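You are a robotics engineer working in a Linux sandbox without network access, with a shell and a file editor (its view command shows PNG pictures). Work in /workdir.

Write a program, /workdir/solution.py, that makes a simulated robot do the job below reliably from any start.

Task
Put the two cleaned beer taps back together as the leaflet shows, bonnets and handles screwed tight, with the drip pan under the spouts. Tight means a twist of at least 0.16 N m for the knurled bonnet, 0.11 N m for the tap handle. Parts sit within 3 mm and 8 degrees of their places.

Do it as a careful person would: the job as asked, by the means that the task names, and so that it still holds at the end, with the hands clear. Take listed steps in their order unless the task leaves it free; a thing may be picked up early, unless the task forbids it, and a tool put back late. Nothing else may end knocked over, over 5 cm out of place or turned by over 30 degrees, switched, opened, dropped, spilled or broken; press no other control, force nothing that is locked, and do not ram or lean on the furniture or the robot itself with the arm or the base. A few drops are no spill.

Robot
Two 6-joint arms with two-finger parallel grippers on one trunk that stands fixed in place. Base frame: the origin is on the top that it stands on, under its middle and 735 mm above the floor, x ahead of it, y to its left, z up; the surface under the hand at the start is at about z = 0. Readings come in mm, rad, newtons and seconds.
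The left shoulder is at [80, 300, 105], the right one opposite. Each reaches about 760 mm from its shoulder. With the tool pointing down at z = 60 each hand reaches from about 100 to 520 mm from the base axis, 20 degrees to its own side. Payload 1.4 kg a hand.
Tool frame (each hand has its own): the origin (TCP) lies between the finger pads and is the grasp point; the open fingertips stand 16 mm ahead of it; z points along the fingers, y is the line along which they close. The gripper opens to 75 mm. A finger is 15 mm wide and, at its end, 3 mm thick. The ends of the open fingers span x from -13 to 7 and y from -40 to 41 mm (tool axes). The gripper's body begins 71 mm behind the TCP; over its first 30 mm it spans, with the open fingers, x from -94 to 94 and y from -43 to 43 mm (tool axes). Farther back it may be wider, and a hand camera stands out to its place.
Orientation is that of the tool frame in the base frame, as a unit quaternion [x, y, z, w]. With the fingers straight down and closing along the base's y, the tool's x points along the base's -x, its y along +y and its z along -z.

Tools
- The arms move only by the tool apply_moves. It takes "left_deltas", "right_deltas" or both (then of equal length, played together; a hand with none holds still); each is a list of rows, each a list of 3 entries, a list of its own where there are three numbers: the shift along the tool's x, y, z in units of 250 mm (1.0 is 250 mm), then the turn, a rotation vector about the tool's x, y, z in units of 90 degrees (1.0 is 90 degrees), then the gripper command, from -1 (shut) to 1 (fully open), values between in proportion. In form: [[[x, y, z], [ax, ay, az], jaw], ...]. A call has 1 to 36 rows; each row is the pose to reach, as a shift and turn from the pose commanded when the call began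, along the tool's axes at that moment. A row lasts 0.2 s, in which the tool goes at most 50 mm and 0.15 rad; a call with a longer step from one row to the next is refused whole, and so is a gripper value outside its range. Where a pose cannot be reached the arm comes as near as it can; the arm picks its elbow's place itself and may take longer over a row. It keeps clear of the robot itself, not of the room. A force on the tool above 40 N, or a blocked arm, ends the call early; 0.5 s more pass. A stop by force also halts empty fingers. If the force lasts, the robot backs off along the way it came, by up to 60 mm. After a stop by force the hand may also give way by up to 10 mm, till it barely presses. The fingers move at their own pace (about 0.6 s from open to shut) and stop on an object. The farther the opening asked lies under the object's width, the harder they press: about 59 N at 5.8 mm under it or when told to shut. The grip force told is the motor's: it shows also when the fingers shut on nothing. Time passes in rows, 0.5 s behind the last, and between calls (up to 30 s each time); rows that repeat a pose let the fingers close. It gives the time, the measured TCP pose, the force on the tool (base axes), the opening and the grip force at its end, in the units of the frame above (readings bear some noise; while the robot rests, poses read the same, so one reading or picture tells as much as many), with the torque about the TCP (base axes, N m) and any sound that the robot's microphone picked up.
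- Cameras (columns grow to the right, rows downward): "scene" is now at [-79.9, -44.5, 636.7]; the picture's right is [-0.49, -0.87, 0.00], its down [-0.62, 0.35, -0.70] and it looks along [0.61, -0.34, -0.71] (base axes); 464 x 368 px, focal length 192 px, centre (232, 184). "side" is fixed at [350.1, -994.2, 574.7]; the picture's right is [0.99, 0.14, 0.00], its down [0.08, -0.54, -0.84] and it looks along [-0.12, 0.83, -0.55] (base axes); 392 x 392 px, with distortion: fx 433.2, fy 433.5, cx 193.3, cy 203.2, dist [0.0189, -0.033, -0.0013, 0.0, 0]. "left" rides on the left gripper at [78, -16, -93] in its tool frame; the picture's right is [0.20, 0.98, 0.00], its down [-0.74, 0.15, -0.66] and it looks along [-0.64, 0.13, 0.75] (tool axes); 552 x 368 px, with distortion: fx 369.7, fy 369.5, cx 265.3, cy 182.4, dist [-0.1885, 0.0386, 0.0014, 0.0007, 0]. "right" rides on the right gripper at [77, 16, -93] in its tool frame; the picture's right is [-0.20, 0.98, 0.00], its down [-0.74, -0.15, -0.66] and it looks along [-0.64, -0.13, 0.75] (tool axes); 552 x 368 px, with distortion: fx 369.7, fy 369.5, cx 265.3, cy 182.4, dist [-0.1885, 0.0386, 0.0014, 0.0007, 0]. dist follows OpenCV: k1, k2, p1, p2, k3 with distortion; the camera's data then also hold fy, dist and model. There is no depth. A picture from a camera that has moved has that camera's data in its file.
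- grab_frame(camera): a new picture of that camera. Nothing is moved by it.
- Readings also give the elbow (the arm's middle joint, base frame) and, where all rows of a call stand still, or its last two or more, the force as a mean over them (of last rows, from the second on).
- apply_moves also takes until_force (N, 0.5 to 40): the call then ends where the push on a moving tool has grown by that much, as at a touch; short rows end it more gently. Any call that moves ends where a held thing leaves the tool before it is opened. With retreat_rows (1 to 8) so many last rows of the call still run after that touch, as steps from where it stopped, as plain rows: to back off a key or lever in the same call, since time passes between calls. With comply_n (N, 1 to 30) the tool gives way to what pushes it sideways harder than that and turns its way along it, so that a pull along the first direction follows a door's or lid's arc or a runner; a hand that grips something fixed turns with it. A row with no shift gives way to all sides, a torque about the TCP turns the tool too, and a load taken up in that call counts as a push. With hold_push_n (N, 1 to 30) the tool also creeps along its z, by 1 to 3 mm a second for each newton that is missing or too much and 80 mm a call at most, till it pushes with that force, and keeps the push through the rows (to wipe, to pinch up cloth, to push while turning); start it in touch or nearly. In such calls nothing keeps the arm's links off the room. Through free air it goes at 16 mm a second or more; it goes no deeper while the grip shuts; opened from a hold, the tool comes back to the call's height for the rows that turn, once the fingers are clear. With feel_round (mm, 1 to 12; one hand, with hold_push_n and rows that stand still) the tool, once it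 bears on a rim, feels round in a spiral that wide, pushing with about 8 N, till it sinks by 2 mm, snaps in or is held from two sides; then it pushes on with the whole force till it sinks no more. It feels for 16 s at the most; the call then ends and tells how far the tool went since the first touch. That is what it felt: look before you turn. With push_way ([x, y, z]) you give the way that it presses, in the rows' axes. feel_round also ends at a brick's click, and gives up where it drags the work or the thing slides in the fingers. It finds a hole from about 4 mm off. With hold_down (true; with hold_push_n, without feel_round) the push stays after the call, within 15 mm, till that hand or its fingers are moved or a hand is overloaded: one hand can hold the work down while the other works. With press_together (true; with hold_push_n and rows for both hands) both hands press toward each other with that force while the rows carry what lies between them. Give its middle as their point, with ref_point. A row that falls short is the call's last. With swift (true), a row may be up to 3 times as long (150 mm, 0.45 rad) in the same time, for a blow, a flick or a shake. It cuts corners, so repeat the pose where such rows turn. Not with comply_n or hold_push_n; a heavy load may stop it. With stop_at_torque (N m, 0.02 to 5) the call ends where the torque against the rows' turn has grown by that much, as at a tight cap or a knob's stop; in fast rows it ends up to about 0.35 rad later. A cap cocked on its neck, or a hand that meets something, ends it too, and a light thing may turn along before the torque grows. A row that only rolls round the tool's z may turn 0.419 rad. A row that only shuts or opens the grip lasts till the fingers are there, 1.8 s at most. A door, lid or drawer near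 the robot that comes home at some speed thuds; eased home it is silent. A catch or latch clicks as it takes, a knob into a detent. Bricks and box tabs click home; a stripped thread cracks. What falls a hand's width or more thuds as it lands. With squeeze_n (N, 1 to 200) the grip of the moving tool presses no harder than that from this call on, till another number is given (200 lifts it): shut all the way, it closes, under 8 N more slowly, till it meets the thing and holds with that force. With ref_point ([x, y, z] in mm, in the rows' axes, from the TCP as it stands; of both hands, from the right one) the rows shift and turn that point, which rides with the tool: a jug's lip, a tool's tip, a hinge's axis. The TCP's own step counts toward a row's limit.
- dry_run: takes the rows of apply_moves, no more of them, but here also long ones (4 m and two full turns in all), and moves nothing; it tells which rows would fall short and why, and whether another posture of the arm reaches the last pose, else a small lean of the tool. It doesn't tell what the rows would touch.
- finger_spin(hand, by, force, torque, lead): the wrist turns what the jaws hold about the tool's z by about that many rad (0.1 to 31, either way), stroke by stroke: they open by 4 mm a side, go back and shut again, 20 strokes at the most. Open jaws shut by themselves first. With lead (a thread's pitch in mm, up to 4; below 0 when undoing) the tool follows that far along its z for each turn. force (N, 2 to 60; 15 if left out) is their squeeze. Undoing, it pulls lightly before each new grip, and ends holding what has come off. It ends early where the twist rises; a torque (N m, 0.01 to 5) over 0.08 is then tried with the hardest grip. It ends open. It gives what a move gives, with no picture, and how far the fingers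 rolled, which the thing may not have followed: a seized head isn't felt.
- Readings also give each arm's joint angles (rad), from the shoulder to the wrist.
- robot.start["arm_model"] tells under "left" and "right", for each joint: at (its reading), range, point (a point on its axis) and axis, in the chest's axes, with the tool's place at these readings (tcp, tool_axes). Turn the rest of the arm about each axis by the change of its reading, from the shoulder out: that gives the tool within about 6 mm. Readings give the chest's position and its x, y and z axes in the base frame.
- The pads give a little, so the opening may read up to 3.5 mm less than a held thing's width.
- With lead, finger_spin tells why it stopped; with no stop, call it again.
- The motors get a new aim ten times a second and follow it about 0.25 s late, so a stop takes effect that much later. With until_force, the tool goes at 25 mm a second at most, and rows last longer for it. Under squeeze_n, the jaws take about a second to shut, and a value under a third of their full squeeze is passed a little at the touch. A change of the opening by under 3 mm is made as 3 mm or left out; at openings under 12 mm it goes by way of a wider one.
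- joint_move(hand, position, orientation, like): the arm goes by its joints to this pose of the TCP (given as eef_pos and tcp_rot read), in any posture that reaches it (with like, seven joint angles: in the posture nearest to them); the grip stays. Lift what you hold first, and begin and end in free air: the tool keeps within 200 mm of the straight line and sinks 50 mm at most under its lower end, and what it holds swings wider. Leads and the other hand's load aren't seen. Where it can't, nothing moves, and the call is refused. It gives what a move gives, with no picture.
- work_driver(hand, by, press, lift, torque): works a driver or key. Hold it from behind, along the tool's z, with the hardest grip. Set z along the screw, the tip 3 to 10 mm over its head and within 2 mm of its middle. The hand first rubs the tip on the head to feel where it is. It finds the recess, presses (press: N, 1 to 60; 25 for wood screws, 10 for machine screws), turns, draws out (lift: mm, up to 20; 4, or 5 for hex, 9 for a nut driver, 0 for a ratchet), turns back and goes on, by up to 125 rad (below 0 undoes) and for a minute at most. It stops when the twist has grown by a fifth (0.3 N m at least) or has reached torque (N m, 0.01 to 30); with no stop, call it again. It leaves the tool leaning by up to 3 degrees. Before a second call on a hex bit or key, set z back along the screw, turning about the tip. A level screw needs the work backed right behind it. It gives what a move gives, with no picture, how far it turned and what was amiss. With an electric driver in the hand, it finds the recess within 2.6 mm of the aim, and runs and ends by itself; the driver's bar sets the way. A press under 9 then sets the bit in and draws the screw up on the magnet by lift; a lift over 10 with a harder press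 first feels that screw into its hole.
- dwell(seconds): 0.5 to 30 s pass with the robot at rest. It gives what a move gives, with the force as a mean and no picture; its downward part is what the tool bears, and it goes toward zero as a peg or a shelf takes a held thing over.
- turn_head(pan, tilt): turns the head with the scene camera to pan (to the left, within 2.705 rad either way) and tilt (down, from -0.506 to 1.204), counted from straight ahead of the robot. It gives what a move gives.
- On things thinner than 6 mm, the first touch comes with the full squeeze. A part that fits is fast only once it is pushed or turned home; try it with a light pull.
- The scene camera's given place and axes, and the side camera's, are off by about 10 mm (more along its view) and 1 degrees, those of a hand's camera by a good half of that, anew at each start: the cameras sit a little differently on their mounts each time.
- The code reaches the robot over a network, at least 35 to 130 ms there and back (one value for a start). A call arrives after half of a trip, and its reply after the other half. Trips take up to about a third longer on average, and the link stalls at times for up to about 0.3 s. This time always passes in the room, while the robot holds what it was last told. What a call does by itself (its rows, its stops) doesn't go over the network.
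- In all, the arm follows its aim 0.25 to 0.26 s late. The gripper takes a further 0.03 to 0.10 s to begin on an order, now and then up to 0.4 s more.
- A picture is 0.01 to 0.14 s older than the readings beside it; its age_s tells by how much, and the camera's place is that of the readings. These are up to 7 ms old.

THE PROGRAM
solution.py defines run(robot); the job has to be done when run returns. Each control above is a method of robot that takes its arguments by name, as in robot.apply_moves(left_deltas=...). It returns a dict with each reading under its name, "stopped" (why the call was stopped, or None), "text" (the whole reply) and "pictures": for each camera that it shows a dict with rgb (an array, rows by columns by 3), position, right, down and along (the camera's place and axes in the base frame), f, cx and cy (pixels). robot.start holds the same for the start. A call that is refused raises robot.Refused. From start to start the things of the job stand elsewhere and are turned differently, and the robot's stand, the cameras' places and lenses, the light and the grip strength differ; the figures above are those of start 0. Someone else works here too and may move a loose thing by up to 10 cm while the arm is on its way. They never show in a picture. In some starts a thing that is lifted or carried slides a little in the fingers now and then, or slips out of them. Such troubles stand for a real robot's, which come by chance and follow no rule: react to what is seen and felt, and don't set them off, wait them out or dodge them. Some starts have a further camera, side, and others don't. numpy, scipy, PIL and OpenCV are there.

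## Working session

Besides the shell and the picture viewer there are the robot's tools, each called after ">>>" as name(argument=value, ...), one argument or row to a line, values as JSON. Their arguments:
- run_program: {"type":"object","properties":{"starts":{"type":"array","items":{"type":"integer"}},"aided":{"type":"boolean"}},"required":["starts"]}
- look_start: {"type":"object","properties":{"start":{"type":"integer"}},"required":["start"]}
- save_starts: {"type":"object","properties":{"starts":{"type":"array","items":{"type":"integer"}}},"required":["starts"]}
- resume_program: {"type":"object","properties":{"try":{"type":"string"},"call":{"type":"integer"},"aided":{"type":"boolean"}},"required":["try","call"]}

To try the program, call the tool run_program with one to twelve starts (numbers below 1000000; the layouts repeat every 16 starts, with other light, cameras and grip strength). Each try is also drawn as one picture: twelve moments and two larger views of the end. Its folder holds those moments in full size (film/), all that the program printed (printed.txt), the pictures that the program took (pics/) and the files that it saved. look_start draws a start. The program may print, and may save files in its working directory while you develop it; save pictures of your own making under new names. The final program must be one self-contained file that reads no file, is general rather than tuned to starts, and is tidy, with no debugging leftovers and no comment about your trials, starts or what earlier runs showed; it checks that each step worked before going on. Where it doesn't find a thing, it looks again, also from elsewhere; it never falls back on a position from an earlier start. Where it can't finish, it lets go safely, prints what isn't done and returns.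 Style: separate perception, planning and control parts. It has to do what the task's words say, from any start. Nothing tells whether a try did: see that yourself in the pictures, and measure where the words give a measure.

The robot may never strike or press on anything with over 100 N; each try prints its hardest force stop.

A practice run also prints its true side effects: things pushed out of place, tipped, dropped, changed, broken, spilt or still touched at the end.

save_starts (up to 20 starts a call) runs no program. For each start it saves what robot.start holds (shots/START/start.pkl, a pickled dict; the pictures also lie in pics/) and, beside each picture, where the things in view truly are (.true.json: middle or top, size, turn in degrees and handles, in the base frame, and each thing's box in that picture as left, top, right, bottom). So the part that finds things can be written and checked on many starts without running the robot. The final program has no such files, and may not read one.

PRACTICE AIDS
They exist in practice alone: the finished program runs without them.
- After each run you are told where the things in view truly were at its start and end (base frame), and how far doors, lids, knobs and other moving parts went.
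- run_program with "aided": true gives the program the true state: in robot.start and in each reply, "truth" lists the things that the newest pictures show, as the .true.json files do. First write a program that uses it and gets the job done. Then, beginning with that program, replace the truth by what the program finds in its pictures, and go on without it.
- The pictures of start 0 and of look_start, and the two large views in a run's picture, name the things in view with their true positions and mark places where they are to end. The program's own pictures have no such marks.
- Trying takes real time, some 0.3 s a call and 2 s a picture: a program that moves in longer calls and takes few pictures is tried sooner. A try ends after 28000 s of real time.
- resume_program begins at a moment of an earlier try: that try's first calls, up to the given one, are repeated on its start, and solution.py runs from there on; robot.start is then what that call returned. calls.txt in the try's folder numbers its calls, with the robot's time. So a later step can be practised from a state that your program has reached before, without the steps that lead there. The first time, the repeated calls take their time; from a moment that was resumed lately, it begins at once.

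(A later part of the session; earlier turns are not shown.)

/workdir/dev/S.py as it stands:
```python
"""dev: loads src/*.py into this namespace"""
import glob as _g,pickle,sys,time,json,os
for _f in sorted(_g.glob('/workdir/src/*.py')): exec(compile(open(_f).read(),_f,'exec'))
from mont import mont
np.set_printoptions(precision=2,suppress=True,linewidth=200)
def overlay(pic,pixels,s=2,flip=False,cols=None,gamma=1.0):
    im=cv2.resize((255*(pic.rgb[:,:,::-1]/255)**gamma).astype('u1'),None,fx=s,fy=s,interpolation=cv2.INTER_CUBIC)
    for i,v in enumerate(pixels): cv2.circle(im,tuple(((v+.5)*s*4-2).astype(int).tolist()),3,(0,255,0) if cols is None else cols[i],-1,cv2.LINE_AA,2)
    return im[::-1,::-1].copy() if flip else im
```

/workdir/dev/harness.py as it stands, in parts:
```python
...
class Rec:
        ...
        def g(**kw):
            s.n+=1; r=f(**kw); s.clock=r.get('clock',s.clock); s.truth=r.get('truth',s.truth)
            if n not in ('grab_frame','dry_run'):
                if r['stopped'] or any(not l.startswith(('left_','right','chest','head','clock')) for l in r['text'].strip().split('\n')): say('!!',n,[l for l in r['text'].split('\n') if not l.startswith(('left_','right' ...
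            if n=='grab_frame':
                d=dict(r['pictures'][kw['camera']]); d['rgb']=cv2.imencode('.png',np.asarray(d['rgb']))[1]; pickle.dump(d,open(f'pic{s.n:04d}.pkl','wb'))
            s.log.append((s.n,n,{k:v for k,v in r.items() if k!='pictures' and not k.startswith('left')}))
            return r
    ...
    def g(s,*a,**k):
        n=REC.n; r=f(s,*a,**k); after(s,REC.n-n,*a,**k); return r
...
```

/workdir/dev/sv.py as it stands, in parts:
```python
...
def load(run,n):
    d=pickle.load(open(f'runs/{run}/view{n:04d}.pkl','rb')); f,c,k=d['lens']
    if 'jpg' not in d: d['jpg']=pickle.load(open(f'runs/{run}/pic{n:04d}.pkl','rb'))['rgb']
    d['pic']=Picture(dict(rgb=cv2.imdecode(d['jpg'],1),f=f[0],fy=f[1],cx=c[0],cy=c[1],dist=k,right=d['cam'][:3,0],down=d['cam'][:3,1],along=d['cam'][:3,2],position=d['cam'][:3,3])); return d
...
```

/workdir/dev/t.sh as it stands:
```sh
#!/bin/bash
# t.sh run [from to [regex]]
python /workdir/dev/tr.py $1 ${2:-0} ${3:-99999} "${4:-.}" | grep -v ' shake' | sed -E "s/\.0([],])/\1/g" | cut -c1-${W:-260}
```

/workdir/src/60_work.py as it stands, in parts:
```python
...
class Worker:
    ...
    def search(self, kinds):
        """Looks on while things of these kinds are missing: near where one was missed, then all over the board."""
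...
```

```bash
cd /workdir && grep SURVEY runs/031_start51/trace.txt | cut -c1-700; awk '/CHECKPOINT bonnet1f/{f=1} f' runs/031_start61/trace.txt | grep "swing\|grip (0" | awk '{ if ($2=="swing") printf "%s ", ($3>0? "|":$5); else printf "[%s %s] ", $5,$6 }' | cut -c1-2500
```

```text
[63|97] SURVEY [('stand', [370, -255, 0], 0), ('bonnet', [354, -497, 0], 7), ('handle', [434, -455, 0], 5), ('handle', [428, -54, 0], 5), ('bonnet', [348, -14, 0], 5), ('holder', [344, -95, 0], 2), ('seal', [269, -95, 7], 2), ('lever', [344, -94, 20], np.int64(2)), ('pan', [344, -567, 0], 5), ('holder', [347, -416, 0], 2), ('lever', [347, -416, 20], np.int64(2)), ('seal', [272, -416, 8], 2)]
[33.8 16.2] 0.09 0.11 0.09 | [33.8 16.0] 0.07 0.09 0.1 0.11 0.11 0.09 | [33.8 16.3] 0.09 0.14 0.1 0.1 0.11 0.06 | [33.8 15.9] 0.08 0.09 0.1 0.11 0.09 0.08 | [33.8 16.3] 0.11 0.09 0.09 0.11 0.12 0.1 | [33.8 15.4] 0.1 0.11 0.13 0.06 0.08 0.11 | [33.8 16.1] 0.12 0.11 0.09 0.08 0.07 0.03 | [33.8 16.0] 0.07 0.08 0.1 0.09 0.08 0.11 | [33.8 16.1] 0.13 0.12 0.17 0.26 [34.5 31.0] 0.25 0.24 0.18 [34.2 21.5] 0.2 [34.5 31.7] 0.27 0.24 0.21 0.18 [34.0 21.5] 0.05 | [33.8 16.3] 0.08 0.2 [34.0 29.3] 0.17 [34.0 22.1] 0.16 0.24 [34.5 30.8] 0.27 0.28 0.21 0.18 [34.0 22.1] 0.17 0.13 | [33.8 15.6] 0.18 0.18 0.24 [34.2 30.5] 0.23 0.22 0.17 [34.0 22.2] 0.18 0.3 [34.5 31.1] 0.3 0.26 0.23 0.17 [34.2 22.6] 0.06 | [33.8 16.5] 0.15 0.23 [34.2 30.4] 0.17 [34.2 21.8] 0.23 [34.2 31.1] 0.22 0.19 [34.2 22.4] 0.19 0.28 [34.5 31.1] 0.31 0.28 0.21 [34.5 21.7] 0.08 | [33.8 15.9] 0.22 [34.0 29.9] 0.09 [34.0 21.8] 0.13 0.24 [34.5 30.5] 0.22 [34.5 22.0] 0.27 [34.5 31.6] 0.33 0.28 0.26 0.22 [34.0 22.2] 0.21 0.13 | [34.0 16.1] 0.17 0.22 0.26 [34.5 30.7] 0.28 0.25 0.22 [34.2 21.8] 0.22 0.34 [34.5 31.3] 0.35 0.3 0.28 0.24 [34.5 21.9] 0.1 | [34.8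 16.1] 0.34 [34.2 31.6] 0.47 0.5 0.44 0.45 0.41 0.39 0.35 0.34 0.27 [34.5 21.5] 0.31 0.15 | [34.0 16.1] 0.2 0.23 0.34 [34.5 30.7] 0.32 0.32 0.25 [34.5 21.9] 0.33 [34.5 31.1] 0.33 0.25 [34.5 22.5] 0.33 [33.5 28.1] 0.25 [33.5 22.0] 0.26 | [34.2 16.3] 0.2 0.29 0.26 0.38 [34.5 31.5] 0.41 0.43 0.44 0.37 0.27 [34.5 22.2] 0.33 [34.5 31.1] 0.34 0.28 [34.5 22.2] 0.22 | [34.2 16.2] 0.24 0.31 0.28 0.33 [34.5 31.1] 0.41 0.39 0.34 0.36 0.28 [34.5 22.4] 0.3 0.21 | [34.2 16.3] 0.22 0.28 0.34 [34.5 30.8] 0.37 0.36 0.32 0.28 [34.5 21.8] 0.28 0.37 [34.5 31.0] 0.39 0.38 0.35 0.29 [34.5 22.4] 0.21 | [34.5 15.6] 0.21 0.26 0.33 [34.5 31.2] 0.38 0.38 0.32 0.3 [34.5 22.0] 0.33 [34.5 30.9] 0.31 [34.5 22.0] 0.32 [34.5 31.1] 0.35 0.33 0.28 [34.5 22.0] 0.23 | [34.5 16.2] 0.24 0.29 0.33 [34.5 30.2] 0.39 0.39 0.34 0.33 0.31 [34.5 21.9] 0.33 [34.5 30.9] 0.34 0.28 [34.5 21.8] 0.31 0.24 | [34.5 16.2] 0.23 0.27 0.33 [34.5 30.8] 0.42 0.37 0.34 0.33 0.29 [34.5 22.6] 0.29 0.32 [34.5 30.7] 0.4 0.33 0.35 0.34 | [34.2 32.4] 0.25 [34.2 21.8] 0.22 0.3 0.32 [34.5 30.8] 0.41 0.37 0.34 0.33 0.27 [34.5 22.4] 0.3 0.31 0.26 | [34.5 16.4] 0.24 0.32 [34.5 30.7] 0.35 0.32 0.34 0.27 [34.5 22.3] 0.3 0.29 0.38 [34.2 31.1] 0.43 0.43 0.36 0.34 0.33 | [34.2 35.2] 0.23 [34.5 22.8] 0.23 0.3 0.33 [34.5 31.0] 0.38 0.4 0.37 0.37 0.29 [34.5 22.0] 0.3 0.35 [34.5 31.1] 0.36 0.38 0.31 | [34.5 15.6] 0.27 0.34 [34.5 30.8] 0.3
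```

```bash
cd /workdir && cat dev/tw.py; cat > dev/tw2.py <<'E'
"""per call: true turn, torque, force, opening, grip force, tool yaw. usage: RUN kind idx from to"""
import sys,pickle,numpy as np
from scipy.spatial.transform import Rotation as R
L=pickle.load(open(f'/workdir/runs/{sys.argv[1]}/log.pkl','rb')); kind=sys.argv[2]; left=int(sys.argv[3]); a,b=map(int,sys.argv[4:6])
for n,name,r in L:
    if a<=n<=b and name!='grab_frame':
        t=[t for t in r.get('truth',[]) if kind in t['name'] and t['centre'][2]>100 and (t['centre'][1]>-262)==left]
        M=R.from_quat(r['right_tcp_rot']).as_matrix()
        print(n,r['clock'],t and (t[0]['yaw'],t[0]['centre'][2]),'yaw %.1f'%np.degrees(np.arctan2(-M[0,1],M[1,1])),'T',r['right_torque'],'F',r['right_ft_force'],'o',r['right_opening'],r['right_finger_force'],r['right_eef_pos'])
E
grep -n "CHECKPOINT bonnet1f" runs/031_start61/trace.txt
```

```text
"""true turn of each screwed part since it was let go, with the torque reading, near the end"""
import pickle,sys,numpy as np
def table(run,show=6):
    L=pickle.load(open(f'/workdir/runs/{run}/log.pkl','rb')); seq={}
    for n,name,r in L:
        for t in r.get('truth',[]):
            k=t['name'].split()[-1]
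            if k in('bonnet','handle') and t['centre'][2]>130 and name!='grab_frame' and 'right_torque' in r and t['centre'][2]<(148.5 if k=='bonnet' else 219.5) and abs(t['centre'][0]-371)<4:
                seq.setdefault((k,int(t['centre'][1]>-262)),[]).append((n,t['yaw'],r['right_torque'][2],t['centre'][2],r['right_opening']))
    for key,v in seq.items():
        a=np.array(v); y=-np.degrees(np.unwrap(np.radians(a[:,1]))); y-=y[0]
        end=np.argmax(y>=y.max()-.5); out=[f'{y[i]:.0f}:{a[i,2]:.2f}' for i in range(max(0,end-show),min(len(a),end+4))]
        print(run,key,'z0',a[0,3],'final',round(y[-1]),' '.join(out))
for r in sys.argv[1:]: table(r)
479:[469|923] CHECKPOINT bonnet1f call 469
688:[677|1276] CHECKPOINT bonnet1f call 677
988:[976|1717] CHECKPOINT bonnet1f call 976
1328:[1315|2195] CHECKPOINT bonnet1f call 1315
1381:[1368|2284] CHECKPOINT bonnet1f call 1368
```

```bash
cd /workdir && python dev/tw2.py 031_start61 bonnet 1 528 590 | cut -c1-170
```

```text
528 1039.2 (138.0, 144.0) yaw -58.0 T [0.05, -0.07, 0.09] F [6.4, 2.6, 3.6] o 51.8 0.0 [371.5, -209.0, 153.8]
529 1044.5 (138.0, 144.0) yaw 89.8 T [-0.03, -0.11, -0.05] F [7.0, 1.8, 2.9] o 51.8 0.0 [372.0, -212.8, 155.0]
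531 1046.9 (138.0, 144.0) yaw 92.1 T [0.07, -0.18, -0.04] F [3.2, 0.0, 0.9] o 33.8 16.1 [372.5, -212.8, 155.0]
532 1048.5 (112.0, 144.0) yaw 66.2 T [0.12, 0.14, 0.12] F [-7.8, -2.9, -0.4] o 33.8 15.8 [372.1, -214.3, 154.4]
533 1050.2 (86.0, 144.0) yaw 39.3 T [0.14, 0.07, 0.11] F [-9.4, -2.5, 0.1] o 33.8 16.7 [370.8, -213.5, 153.8]
534 1052.5 (57.0, 144.0) yaw 10.4 T [0.24, -0.08, 0.09] F [1.9, 1.3, -0.1] o 33.8 16.2 [369.3, -211.9, 153.9]
535 1054.7 (30.0, 144.0) yaw -16.2 T [0.15, -0.01, 0.08] F [7.6, 2.1, 3.1] o 33.8 16.5 [369.3, -210.1, 153.7]
536 1056.3 (4.0, 143.0) yaw -41.5 T [0.23, -0.28, 0.07] F [7.3, 1.8, 3.7] o 33.8 16.2 [370.4, -209.0, 153.3]
537 1057.8 (-11.0, 143.0) yaw -56.2 T [0.01, 0.19, 0.03] F [6.9, 2.8, 3.2] o 33.8 16.2 [371.2, -208.2, 153.2]
538 1059.0 (-12.0, 143.0) yaw -58.0 T [0.11, -0.02, 0.06] F [6.8, 2.8, 2.9] o 51.8 0.1 [371.1, -208.0, 152.5]
539 1064.3 (-12.0, 143.0) yaw 89.7 T [-0.05, -0.08, -0.03] F [6.5, 1.1, 3.8] o 51.8 0.0 [371.6, -213.2, 154.8]
541 1066.8 (-12.0, 143.0) yaw 92.3 T [0.12, -0.16, 0.0] F [3.1, 0.1, 0.1] o 33.8 16.0 [372.4, -213.2, 153.8]
542 1068.4 (-37.0, 143.0) yaw 66.2 T [0.05, 0.23, 0.07] F [-6.8, -2.7, -0.2] o 33.8 17.0 [371.9, -214.8, 153.4]
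543 1070.0 (-64.0, 143.0) yaw 39.3 T [0.01, 0.14, 0.08] F [-6.3, -1.7, 0.5] o 33.8 16.0 [370.2, -213.7, 152.7]
544 1071.7 (-91.0, 143.0) yaw 12.2 T [0.19, -0.07, 0.1] F [-2.8, -1.3, -0.9] o 33.8 16.3 [369.2, -211.9, 152.6]
545 1073.6 (-120.0, 143.0) yaw -16.4 T [0.03, 0.13, 0.09] F [6.8, 2.1, 3.6] o 33.8 16.4 [369.2, -209.8, 152.4]
546 1076.0 (-147.0, 143.0) yaw -43.6 T [0.19, -0.11, 0.08] F [6.4, 1.4, 2.6] o 33.8 16.4 [370.4, -208.5, 152.3]
547 1077.9 (-162.0, 143.0) yaw -57.6 T [0.23, -0.22, 0.11] F [7.0, 2.8, 2.7] o 33.8 16.1 [371.1, -208.0, 152.1]
548 1079.6 (-162.0, 143.0) yaw -57.9 T [0.11, -0.06, 0.06] F [6.0, 2.7, 3.1] o 51.8 0.1 [371.2, -207.9, 152.1]
549 1084.9 (-162.0, 143.0) yaw 89.7 T [-0.03, -0.08, -0.05] F [7.6, 2.0, 3.8] o 51.8 0.0 [372.1, -212.7, 153.5]
551 1087.4 (-162.0, 143.0) yaw 92.2 T [-0.08, -0.08, -0.04] F [4.2, 1.2, 1.9] o 33.8 16.1 [372.6, -212.9, 153.9]
552 1089.6 (170.0, 143.0) yaw 64.3 T [0.1, 0.04, 0.13] F [-7.7, -2.7, 0.1] o 33.8 16.7 [371.7, -214.6, 153.1]
553 1091.9 (143.0, 143.0) yaw 37.2 T [0.1, 0.06, 0.12] F [-7.5, -3.1, 0.2] o 33.8 16.7 [370.2, -213.4, 152.8]
554 1093.8 (118.0, 142.0) yaw 12.4 T [0.17, -0.05, 0.17] F [-3.4, -1.2, 0.5] o 33.8 16.1 [369.4, -212.0, 152.5]
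555 1095.4 (108.0, 142.0) yaw -13.1 T [0.13, -0.09, 0.26] F [6.9, 2.1, 2.8] o 35.0 22.9 [367.2, -210.1, 152.2]
556 1096.4 (108.0, 142.0) yaw -15.6 T [-0.04, -0.1, 0.2] F [5.5, 2.6, 1.8] o 34.5 31.0 [367.4, -209.9, 152.2]
557 1097.5 (108.0, 142.0) yaw -16.7 T [0.08, -0.09, 0.25] F [1.4, 2.0, 0.1] o 34.5 30.7 [367.8, -209.7, 152.1]
558 1098.7 (108.0, 142.0) yaw -18.3 T [0.09, -0.08, 0.24] F [3.8, 1.8, 1.0] o 34.5 31.1 [368.2, -209.6, 152.2]
559 1099.8 (108.0, 142.0) yaw -19.9 T [0.03, -0.03, 0.18] F [0.9, 1.2, -0.1] o 34.2 29.7 [368.8, -209.4, 152.2]
560 1100.9 (108.0, 142.0) yaw -20.6 T [0.08, -0.05, 0.2] F [-2.3, 0.4, -0.3] o 34.2 21.5 [368.7, -209.4, 152.1]
561 1103.0 (107.0, 142.0) yaw -46.7 T [0.03, 0.06, 0.2] F [7.1, 2.6, 3.4] o 34.8 21.1 [368.9, -206.9, 152.3]
562 1104.0 (107.0, 142.0) yaw -46.9 T [0.01, 0.05, 0.23] F [5.1, 2.9, 2.9] o 34.5 31.7 [368.9, -206.9, 152.2]
563 1105.1 (107.0, 142.0) yaw -47.9 T [0.03, 0.02, 0.27] F [-0.4, -0.1, -0.3] o 34.5 31.1 [369.3, -206.6, 152.0]
564 1106.1 (107.0, 142.0) yaw -49.2 T [0.06, 0.0, 0.24] F [0.0, -0.1, -0.2] o 34.5 31.0 [369.7, -207.0, 151.9]
565 1107.1 (107.0, 142.0) yaw -51.0 T [0.05, -0.03, 0.21] F [-3.1, -1.1, -0.2] o 34.2 30.5 [370.0, -207.1, 151.8]
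566 1108.2 (107.0, 142.0) yaw -52.5 T [0.03, -0.03, 0.18] F [-0.1, 0.5, -0.4] o 34.2 29.5 [370.2, -207.5, 151.6]
567 1109.2 (107.0, 142.0) yaw -52.9 T [0.14, -0.05, 0.16] F [-0.6, 0.3, 0.1] o 34.0 21.5 [370.2, -207.6, 151.6]
568 1110.2 (107.0, 142.0) yaw -56.6 T [0.11, -0.04, 0.05] F [6.4, 2.6, 3.3] o 34.0 20.5 [371.0, -208.1, 152.1]
569 1111.5 (107.0, 142.0) yaw -57.9 T [0.09, -0.02, 0.03] F [7.8, 3.2, 3.5] o 51.8 0.0 [371.2, -208.4, 151.3]
570 1116.8 (107.0, 142.0) yaw 89.9 T [-0.04, -0.12, -0.03] F [7.0, 0.8, 3.3] o 51.8 0.1 [372.2, -212.6, 153.4]
572 1119.5 (107.0, 142.0) yaw 92.1 T [0.05, -0.02, -0.05] F [4.5, 0.2, 1.3] o 33.8 16.3 [372.4, -212.2, 153.4]
573 1121.1 (107.0, 142.0) yaw 67.1 T [0.07, 0.13, 0.08] F [-8.1, -2.3, 0.0] o 34.5 19.8 [374.0, -210.7, 152.7]
574 1122.8 (107.0, 142.0) yaw 40.2 T [0.04, 0.08, 0.2] F [-7.1, -1.7, -0.7] o 34.8 22.0 [372.6, -212.1, 152.6]
575 1123.8 (107.0, 142.0) yaw 37.5 T [0.1, 0.22, 0.16] F [-3.4, -0.6, 1.7] o 34.0 29.3 [373.0, -211.6, 152.7]
576 1124.8 (107.0, 142.0) yaw 36.7 T [0.09, 0.18, 0.17] F [3.4, 0.1, 0.7] o 34.0 29.4 [372.7, -210.9, 153.1]
577 1125.9 (107.0, 142.0) yaw 36.0 T [0.09, 0.17, 0.09] F [3.8, 1.4, 0.9] o 34.0 22.1 [372.9, -210.9, 153.1]
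578 1128.2 (107.0, 142.0) yaw 9.7 T [0.11, -0.02, 0.16] F [3.0, 1.2, 1.0] o 34.5 21.3 [372.7, -211.0, 152.8]
579 1129.9 (107.0, 142.0) yaw -14.8 T [0.19, -0.05, 0.24] F [7.3, 1.7, 4.0] o 34.8 22.7 [370.5, -210.4, 152.7]
580 1130.9 (107.0, 142.0) yaw -17.0 T [0.07, -0.09, 0.28] F [5.3, 1.8, 3.6] o 34.5 30.8 [370.7, -210.2, 152.7]
581 1132.0 (106.0, 142.0) yaw -18.1 T [0.05, 0.0, 0.27] F [-1.6, 0.1, 1.1] o 34.5 31.3 [371.1, -210.4, 152.2]
582 1133.0 (106.0, 142.0) yaw -19.6 T [0.09, -0.05, 0.28] F [-0.2, -0.4, -0.3] o 34.5 30.4 [371.5, -210.4, 152.3]
583 1134.0 (106.0, 142.0) yaw -21.3 T [0.0, -0.01, 0.21] F [-0.8, -0.3, -0.2] o 34.2 29.4 [371.9, -210.4, 152.3]
584 1135.1 (106.0, 142.0) yaw -23.0 T [0.04, -0.02, 0.18] F [1.2, 1.1, 0.7] o 34.0 29.5 [372.3, -210.5, 152.4]
585 1136.1 (106.0, 142.0) yaw -23.3 T [0.09, -0.03, 0.17] F [-0.9, 0.4, 0.7] o 34.0 22.1 [372.4, -210.6, 152.4]
586 1138.3 (106.0, 142.0) yaw -49.8 T [0.13, -0.09, 0.17] F [6.1, 1.2, 3.2] o 34.5 21.0 [369.6, -207.5, 152.4]
587 1139.5 (106.0, 142.0) yaw -56.6 T [0.14, -0.07, 0.13] F [5.1, 2.3, 2.8] o 34.0 18.4 [371.4, -208.2, 152.2]
588 1140.8 (106.0, 142.0) yaw -57.9 T [0.04, 0.0, 0.07] F [7.0, 2.3, 2.4] o 52.0 0.0 [371.8, -209.3, 151.9]
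589 1146.0 (106.0, 142.0) yaw 89.7 T [-0.05, -0.08, -0.03] F [8.1, 1.5, 2.8] o 52.0 0.1 [371.9, -212.9, 153.0]
```

```bash
cd /workdir && W=130 dev/t.sh 031_start61 548 590 "swing|look"; diff <(sed -n '/^def screw_tight/,/stuck before/p' tmp/solution_027.py) <(sed -n '/^def screw_tight/,/stuck before/p' src/70_steps.py); grep -n "^THREADS\|^TWIST" tmp/solution_027.py
```

```text
[549|1085] swing 2.6 T -0.05 off [0.3 0.8 1. ]
[550|1085] look [361.6 -212.9 143. ] corr [-0.2 0.1 0.1 -0.4 0.1 1.5] st71 pa77 le67
[552|1090] swing -0.47 T 0.13 off [0.5 1.4 1. ]
[553|1092] swing -0.47 T 0.12 off [0.8 1. 0.8]
[554|1094] swing -0.47 T 0.17 off [1.3 0.6 0.7]
[555|1095] swing -0.47 T 0.26 off [3.3 -0.4 0.6]
[557|1098] swing -0.03 T 0.25 off [2.8 -0.6 0.5]
[558|1099] swing -0.03 T 0.24 off [2.5 -0.6 0.6]
[559|1100] swing -0.03 T 0.18 off [1.9 -0.8 0.4]
[561|1103] swing -0.47 T 0.2 off [2.8 -2.6 0.5]
[563|1105] swing -0.03 T 0.27 off [2.4 -2.6 0.7]
[564|1106] swing -0.03 T 0.24 off [2.1 -2.4 0.7]
[565|1107] swing -0.03 T 0.21 off [1.9 -2.1 0.9]
[566|1108] swing -0.03 T 0.18 off [1.7 -1.6 1.2]
[568|1110] swing -0.08 T 0.05 off [1.2 -1.1 0.7]
[570|1117] swing 2.6 T -0.03 off [0.3 0.6 0.7]
[571|1117] look [361.8 -212.9 142.9] corr [0.1 -0.1 0.2 0. -0.9 0.4] st71 pa78 le73
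[573|1121] swing -0.47 T 0.08 off [-2. -2.6 0.9]
[574|1123] swing -0.47 T 0.2 off [-1.7 -0.4 0.5]
[576|1125] swing -0.03 T 0.17 off [-2.3 -1.3 -0.1]
[578|1128] swing -0.47 T 0.16 off [-2.4 -0.2 0. ]
[579|1130] swing -0.47 T 0.24 off [-0.4 0.1 -0.1]
[581|1132] swing -0.03 T 0.27 off [-0.8 0.2 0.2]
[582|1133] swing -0.03 T 0.28 off [-1.2 0.3 0.1]
[583|1134] swing -0.03 T 0.21 off [-1.6 0.4 0.1]
[584|1135] swing -0.03 T 0.18 off [-1.9 0.5 -0.1]
[586|1138] swing -0.47 T 0.17 off [2.1 -1.8 -0.1]
[587|1140] swing -0.13 T 0.13 off [0.7 -0.9 -0.1]
[589|1146] swing 2.6 T -0.03 off [0.5 1. 0.2]
[590|1146] look [361.6 -213.2 142.6] corr [0. -0. -0.2 0. 0.4 -0.3] st74 pa77 le72
22a23,24
>                 if servo.opening < grip.width - 5:
>                     worker.miss(part)
1784:THREADS = {"bonnet": Thread(1.5, 123.6, 0.16, 36), "handle": Thread(1.25, 160.2, 0.11, 40)}
1785:TWIST_MARGIN = 0.2
```

```bash
cd /workdir && for r in 50 63 59; do echo; echo $r; awk '/CHECKPOINT bonnet1f/{f=1} /DONE bonnet1/{f=0} f' runs/031_start$r/trace.txt | grep "swing\|grip (0" | awk '{ if ($2=="swing") printf "%s%s ", ($3>0? "|":$5), ($3<-0.1?"*":""); else printf "[%s %s] ", $5,$6 }' | tail -c 900; done; echo; awk '/CHECKPOINT bonnet1f/{f++} f==3' runs/031_start61/trace.txt | grep "swing\|grip (0" | awk '{ if ($2=="swing") printf "%s%s ", ($3>0? "|":$5), ($3<-0.1?"*":""); else printf "[%s %s] ", $5,$6 }' | tail -c 900
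```

```text
50
.11* 0.08* 0.09* | [33.8 15.2] 0.1* 0.09* 0.09* 0.09* 0.1* 0.13* | [34.0 16.7] 0.08* 0.13* 0.09* 0.15* 0.09* 0.12* | [34.0 16.2] 0.09* 0.09* 0.1* 0.13* 0.13* 0.13* | [34.0 16.4] 0.13* 0.08* 0.1* 0.11* 0.12* 0.11* | [34.0 16.1] 0.11* 0.1* 0.12* 0.08* 0.12* 0.13* | [34.0 17.2] 0.11* 0.09* 0.13* 0.11* 0.12* 0.08* | [34.0 15.5] 0.12* 0.1* 0.17* 0.31* [34.5 32.3] 0.31 0.26 0.22 0.18 [34.2 22.9] 0.27* [34.3 33.2] 0.29 0.23 0.23 0.16 [34.0 23.2] 0.15 | [33.7 17.3] 0.12* 0.23* [34.2 32.2] 0.2 [34.2 22.9] 0.27* [34.2 32.5] 0.28 0.26 0.17 [34.0 22.8] 0.18* 0.29* [34.5 32.2] 0.26 0.26 0.19 [34.3 23.0] 0.11 | [33.7 17.4] 0.18* 0.24* [34.3 31.9] 0.23 0.18 [34.2 23.2] 0.2* 0.35* [34.5 32.4] 0.28 0.25 0.22 [34.3 22.8] 0.26* [34.3 33.1] 0.3 0.25 0.25 0.14 | [33.8 16.7] 0.2* 0.24* [34.3 32.1] 0.24 0.2 [34.2 22.5] 0.27* [34.3 32.8] 0.23 0.25 0.17 [34.0 23.0] 0.19* 0.13* 0.26* | [33.7 38.5] 0.28 0.44 0.52 
63
[33.6 16.4] 0.08* 0.08* 0.09* | [33.6 16.7] 0.06* 0.09* 0.1* 0.09* 0.08* 0.08* | [33.9 16.0] 0.06* 0.11* 0.09* 0.07* 0.08* 0.05* | [33.9 16.7] 0.09* 0.08* 0.09* 0.13* 0.12* 0.12* | [33.9 16.1] 0.09* 0.11* 0.09* 0.08* 0.07* 0.1* | [33.9 16.4] 0.12* 0.1* 0.1* 0.09* 0.11* 0.1* | [33.9 16.7] 0.05* 0.14* 0.06* 0.08* 0.08* 0.12* | [33.9 16.3] 0.09* 0.07* 0.09* 0.11* 0.04* 0.09* | [33.9 16.3] 0.09* 0.13* 0.15* 0.31* [34.6 31.3] 0.33 0.31 0.24 0.24 0.17 [34.2 21.6] 0.24* [34.6 31.8] 0.28 0.24 0.25 0.12 | [33.6 16.2] 0.19* [33.9 30.2] 0.14 [33.9 22.6] 0.21* [33.3 31.5] 0.3 0.35 0.43 0.43 0.42 0.46 
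59
[33.8 20.5] 0.11* 0.14* 0.11* | [33.8 21.1] 0.1* 0.09* 0.09* 0.11* 0.12* 0.12* | [33.8 21.1] 0.08* 0.12* 0.1* 0.14* 0.12* 0.12* | [33.8 21.3] 0.1* 0.13* 0.09* 0.16* 0.1* 0.09* | [33.8 22.1] 0.12* 0.08* 0.13* 0.11* 0.16* 0.11* | [33.8 21.4] 0.1* 0.09* 0.07* 0.07* 0.11* 0.1* | [33.8 21.3] 0.11* 0.12* 0.12* 0.11* 0.06* 0.1* | [33.8 21.4] 0.09* 0.1* 0.12* 0.09* 0.12* 0.12* | [33.8 21.5] 0.1* 0.11* 0.16* 0.4* [34.4 39.9] 0.55 
0.33 0.3 [34.5 22.4] 0.33* [34.5 30.5] 0.36 0.29 [34.5 22.4] 0.32* [34.5 30.9] 0.32 0.33 0.29 [34.5 22.4] 0.31* 0.33* [34.5 31.3] 0.35 0.36 0.31 [34.5 21.7] 0.34* | [34.5 36.2] 0.35 0.32 0.32 0.25 [34.5 22.4] 0.25* 0.32* [34.5 30.5] 0.31 [34.8 22.4] 0.33* [34.5 30.6] 0.37 0.37 0.36 0.3 [34.5 21.8] 0.36* [34.5 31.4] 0.31 [34.8 21.8] 0.35* | [34.5 32.5] 0.33 0.3 [34.5 22.5] 0.37* [34.5 30.5] 0.33 0.3 [34.5 22.2] 0.33* [34.5 30.9] 0.34 0.32 0.31 [34.5 22.2] 0.27* 0.36* [34.5 31.1] 0.38 0.36 0.36 0.28 [34.5 22.0] 0.32* | [34.5 32.5] 0.32 0.33 0.26 [34.5 21.8] 0.33* [34.5 31.1] 0.32 0.29 [34.5 22.5] 0.34* [34.5 30.5] 0.33 0.28 [34.5 21.9] 0.31* 0.28* 0.39* [34.2 31.0] 0.46 0.47 | [34.5 32.5] 0.36 0.34 0.26 [34.5 22.0] 0.32* [34.5 30.9] 0.3 [34.5 22.5] 0.39* [34.5 31.4] 0.34 0.31 [34.5 22.4] 0.32* [34.5 30.9] 0.42 0.32 0.31 [34.5 22.5] 0.32* [34.5 31.6] 0.34 0.33 0.33 0.26 [34.5 21.6] 0.37* | 
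```

```bash
cd /workdir && python - <<'E'
import glob,re,numpy as np
for f in sorted(glob.glob('runs/02[36]_start*/trace.txt')+glob.glob('runs/031_start*/trace.txt')):
    cur=None; D={}; g=[]
    for l in open(f):
        m=re.search(r'CHECKPOINT (\w+-?1)f',l)
        if m: cur=m.group(1); D.setdefault(cur,[])
        m=re.search(r'swing (-[\d.]+) T (-?[\d.]+)',l)
        if m and cur: D[cur].append(float(m.group(2)))
        m=re.search(r'grip \(0, 20\) 3\d.\d ([\d.]+)',l)
        if m: g.append(float(m.group(1)))
    print(f[5:16],'%.0f'%np.median(g or [0]),' | '.join(f'{np.median(v[:12]):.2f} max {max(v[:40]):.2f} n{len(v)}' for k,v in D.items() if v))
E
```

```text
023_start0/ 17 0.10 max 0.15 n49 | 0.09 max 0.15 n54 | 0.11 max 0.15 n58 | 0.11 max 0.15 n60
023_start1/ 21 0.11 max 0.18 n49
023_start2/ 17 0.11 max 0.15 n49 | 0.10 max 0.16 n50 | 0.11 max 0.14 n56 | 0.11 max 0.16 n56
023_start3/ 0 
023_start4/ 0 
023_start6/ 20 0.11 max 0.16 n49 | 0.10 max 0.15 n50 | 0.11 max 0.16 n58 | 0.11 max 0.16 n58
026_start19 16 0.10 max 0.15 n50 | 0.11 max 0.15 n50 | 0.11 max 0.17 n61 | 0.10 max 0.17 n62
026_start20 16 0.11 max 0.16 n49 | 0.11 max 0.17 n54 | 0.12 max 0.16 n58 | 0.11 max 0.14 n64
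026_start22 20 0.10 max 0.15 n49 | 0.11 max 0.16 n56 | 0.11 max 0.15 n57 | 0.12 max 0.15 n58
026_start24 16 0.10 max 0.13 n50 | 0.08 max 0.15 n53 | 0.09 max 0.14 n59 | 0.10 max 0.15 n65
026_start27 21 0.11 max 0.16 n49 | 0.11 max 0.15 n50 | 0.12 max 0.16 n70 | 0.11 max 0.17 n56
026_start29 16 0.11 max 0.14 n49 | 0.10 max 0.16 n50 | 0.12 max 0.15 n64 | 0.11 max 0.14 n57
026_start30 17 0.12 max 0.14 n54 | 0.12 max 0.17 n53 | 0.10 max 0.16 n64 | 0.12 max 0.15 n71
031_start49 21 0.11 max 0.15 n49 | 0.11 max 0.14 n50 | 0.12 max 0.19 n64 | 0.11 max 0.15 n60
031_start50 17 0.11 max 0.15 n50 | 0.10 max 0.15 n100 | 0.11 max 0.15 n64 | 0.11 max 0.15 n67
031_start51 0 
031_start52 16 0.11 max 0.16 n50 | 0.12 max 0.18 n50 | 0.12 max 0.18 n60 | 0.11 max 0.15 n64
031_start54 20 0.10 max 0.15 n49 | 0.11 max 0.15 n50 | 0.11 max 0.17 n61 | 0.11 max 0.16 n60
031_start55 17 0.09 max 0.15 n49 | 0.10 max 0.14 n55 | 0.11 max 0.15 n68 | 0.11 max 0.15 n60
031_start56 16 0.08 max 0.13 n50 | 0.10 max 0.12 n59 | 0.09 max 0.15 n67 | 0.10 max 0.14 n64
031_start59 21 0.10 max 0.15 n50 | 0.11 max 0.16 n50 | 0.13 max 0.16 n73 | 0.10 max 0.17 n57
031_start61 22 0.10 max 0.13 n50 | 0.10 max 0.14 n764
031_start62 17 0.11 max 0.15 n50 | 0.13 max 0.16 n59 | 0.11 max 0.15 n67 | 0.11 max 0.16 n69
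031_start63 16 0.10 max 0.13 n50 | 0.08 max 0.14 n68 | 0.11 max 0.14 n60 | 0.10 max 0.15 n60
```

```bash
cd /workdir && export PYTHONPATH=$PYTHONPATH:dev && cat dev/h3.py | head -40; python dev/sv.py 031_start51 3 0.7 15,17,19,21,29,31 all plain
```

```text
from replay import *
from multiprocessing import Pool
def one(run):
    w,_=survey(run,False)
    return run+' '+' '.join(f'{t.kind[:3]}{t.position[1]:.0f}:{t.sightings}' for t in sorted(w.world.things[1:],key=lambda t:t.kind) if t.kind in('holder','lever') or t.sightings<4)+f' n={len(w.world.things)}'
with Pool(2) as p:
    for r in p.map(one,sys.argv[1:]): print(r)
```

View /workdir/tmp/m.png

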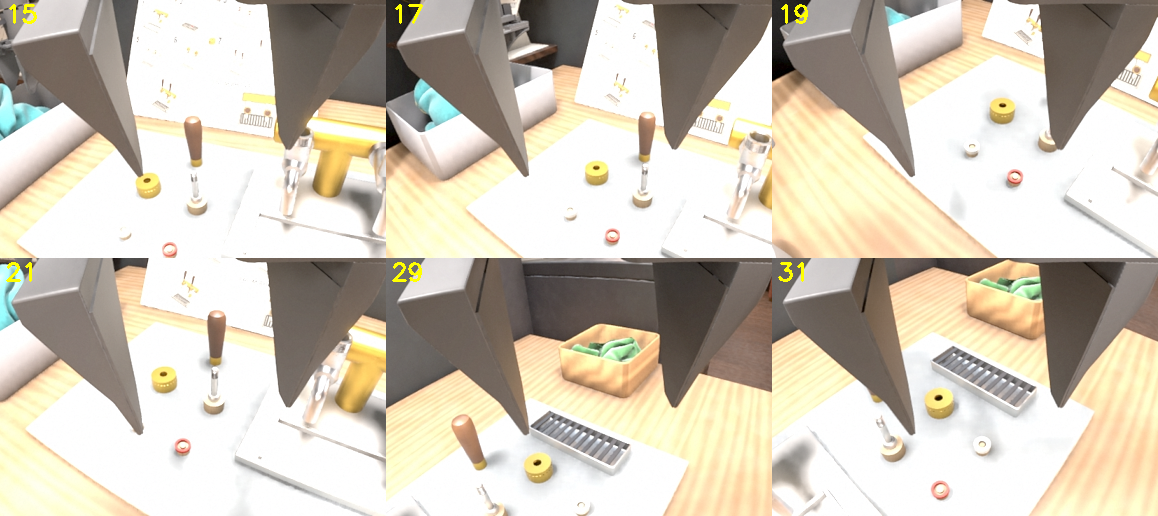

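>>> save_starts(
  starts=[64,65,66,67,68,69,70,71,72,73,74,75,76,77,78,79,80,81,82,83],
)

```text
shots/64: start.pkl, pics/000_scene.true.json, pics/000_right.true.json, pics/000_left.true.json, pics/000_side.true.json
shots/65: start.pkl, pics/000_scene.true.json, pics/000_right.true.json, pics/000_left.true.json, pics/000_side.true.json
shots/66: start.pkl, pics/000_scene.true.json, pics/000_right.true.json, pics/000_left.true.json, pics/000_side.true.json
shots/67: start.pkl, pics/000_scene.true.json, pics/000_right.true.json, pics/000_left.true.json, pics/000_side.true.json
shots/68: start.pkl, pics/000_scene.true.json, pics/000_right.true.json, pics/000_left.true.json, pics/000_side.true.json
start 69: the simulator could not run this start; take another
shots/70: start.pkl, pics/000_scene.true.json, pics/000_right.true.json, pics/000_left.true.json, pics/000_side.true.json
start 71: the simulator could not run this start; take another
shots/72: start.pkl, pics/000_scene.true.json, pics/000_right.true.json, pics/000_left.true.json, pics/000_side.true.json
shots/73: start.pkl, pics/000_scene.true.json, pics/000_right.true.json, pics/000_left.true.json, pics/000_side.true.json
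shots/74: start.pkl, pics/000_scene.true.json, pics/000_right.true.json, pics/000_left.true.json, pics/000_side.true.json
start 75: the simulator could not run this start; take another
shots/76: start.pkl, pics/000_scene.true.json, pics/000_right.true.json, pics/000_left.true.json, pics/000_side.true.json
shots/77: start.pkl, pics/000_scene.true.json, pics/000_right.true.json, pics/000_left.true.json, pics/000_side.true.json
shots/78: start.pkl, pics/000_scene.true.json, pics/000_right.true.json, pics/000_left.true.json, pics/000_side.true.json
start 79: the simulator could not run this start; take another
shots/80: start.pkl, pics/000_scene.true.json, pics/000_right.true.json, pics/000_left.true.json, pics/000_side.true.json
shots/81: start.pkl, pics/000_scene.true.json, pics/000_right.true.json, pics/000_left.true.json, pics/000_side.true.json
shots/82: start.pkl, pics/000_scene.true.json, pics/000_right.true.json, pics/000_left.true.json, pics/000_side.true.json
shots/83: start.pkl, pics/000_scene.true.json, pics/000_right.true.json, pics/000_left.true.json, pics/000_side.true.json
```

>>> save_starts(
  starts=[84,85,86,87,88,89,90,91,92,93,94,95,96,97,98,99,100,101,102,103],
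)

```text
shots/84: start.pkl, pics/000_scene.true.json, pics/000_right.true.json, pics/000_left.true.json, pics/000_side.true.json
shots/85: start.pkl, pics/000_scene.true.json, pics/000_right.true.json, pics/000_left.true.json, pics/000_side.true.json
start 86: the simulator could not run this start; take another
shots/87: start.pkl, pics/000_scene.true.json, pics/000_right.true.json, pics/000_left.true.json, pics/000_side.true.json
shots/88: start.pkl, pics/000_scene.true.json, pics/000_right.true.json, pics/000_left.true.json, pics/000_side.true.json
shots/89: start.pkl, pics/000_scene.true.json, pics/000_right.true.json, pics/000_left.true.json, pics/000_side.true.json
shots/90: start.pkl, pics/000_scene.true.json, pics/000_right.true.json, pics/000_left.true.json, pics/000_side.true.json
shots/91: start.pkl, pics/000_scene.true.json, pics/000_right.true.json, pics/000_left.true.json, pics/000_side.true.json
shots/92: start.pkl, pics/000_scene.true.json, pics/000_right.true.json, pics/000_left.true.json, pics/000_side.true.json
shots/93: start.pkl, pics/000_scene.true.json, pics/000_right.true.json, pics/000_left.true.json, pics/000_side.true.json
start 94: the simulator could not run this start; take another
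shots/95: start.pkl, pics/000_scene.true.json, pics/000_right.true.json, pics/000_left.true.json, pics/000_side.true.json
shots/96: start.pkl, pics/000_scene.true.json, pics/000_right.true.json, pics/000_left.true.json, pics/000_side.true.json
shots/97: start.pkl, pics/000_scene.true.json, pics/000_right.true.json, pics/000_left.true.json, pics/000_side.true.json
shots/98: start.pkl, pics/000_scene.true.json, pics/000_right.true.json, pics/000_left.true.json, pics/000_side.true.json
shots/99: start.pkl, pics/000_scene.true.json, pics/000_right.true.json, pics/000_left.true.json, pics/000_side.true.json
shots/100: start.pkl, pics/000_scene.true.json, pics/000_right.true.json, pics/000_left.true.json, pics/000_side.true.json
shots/101: start.pkl, pics/000_scene.true.json, pics/000_right.true.json, pics/000_left.true.json, pics/000_side.true.json
shots/102: start.pkl, pics/000_scene.true.json, pics/000_right.true.json, pics/000_left.true.json, pics/000_side.true.json
start 103: the simulator could not run this start; take another
```

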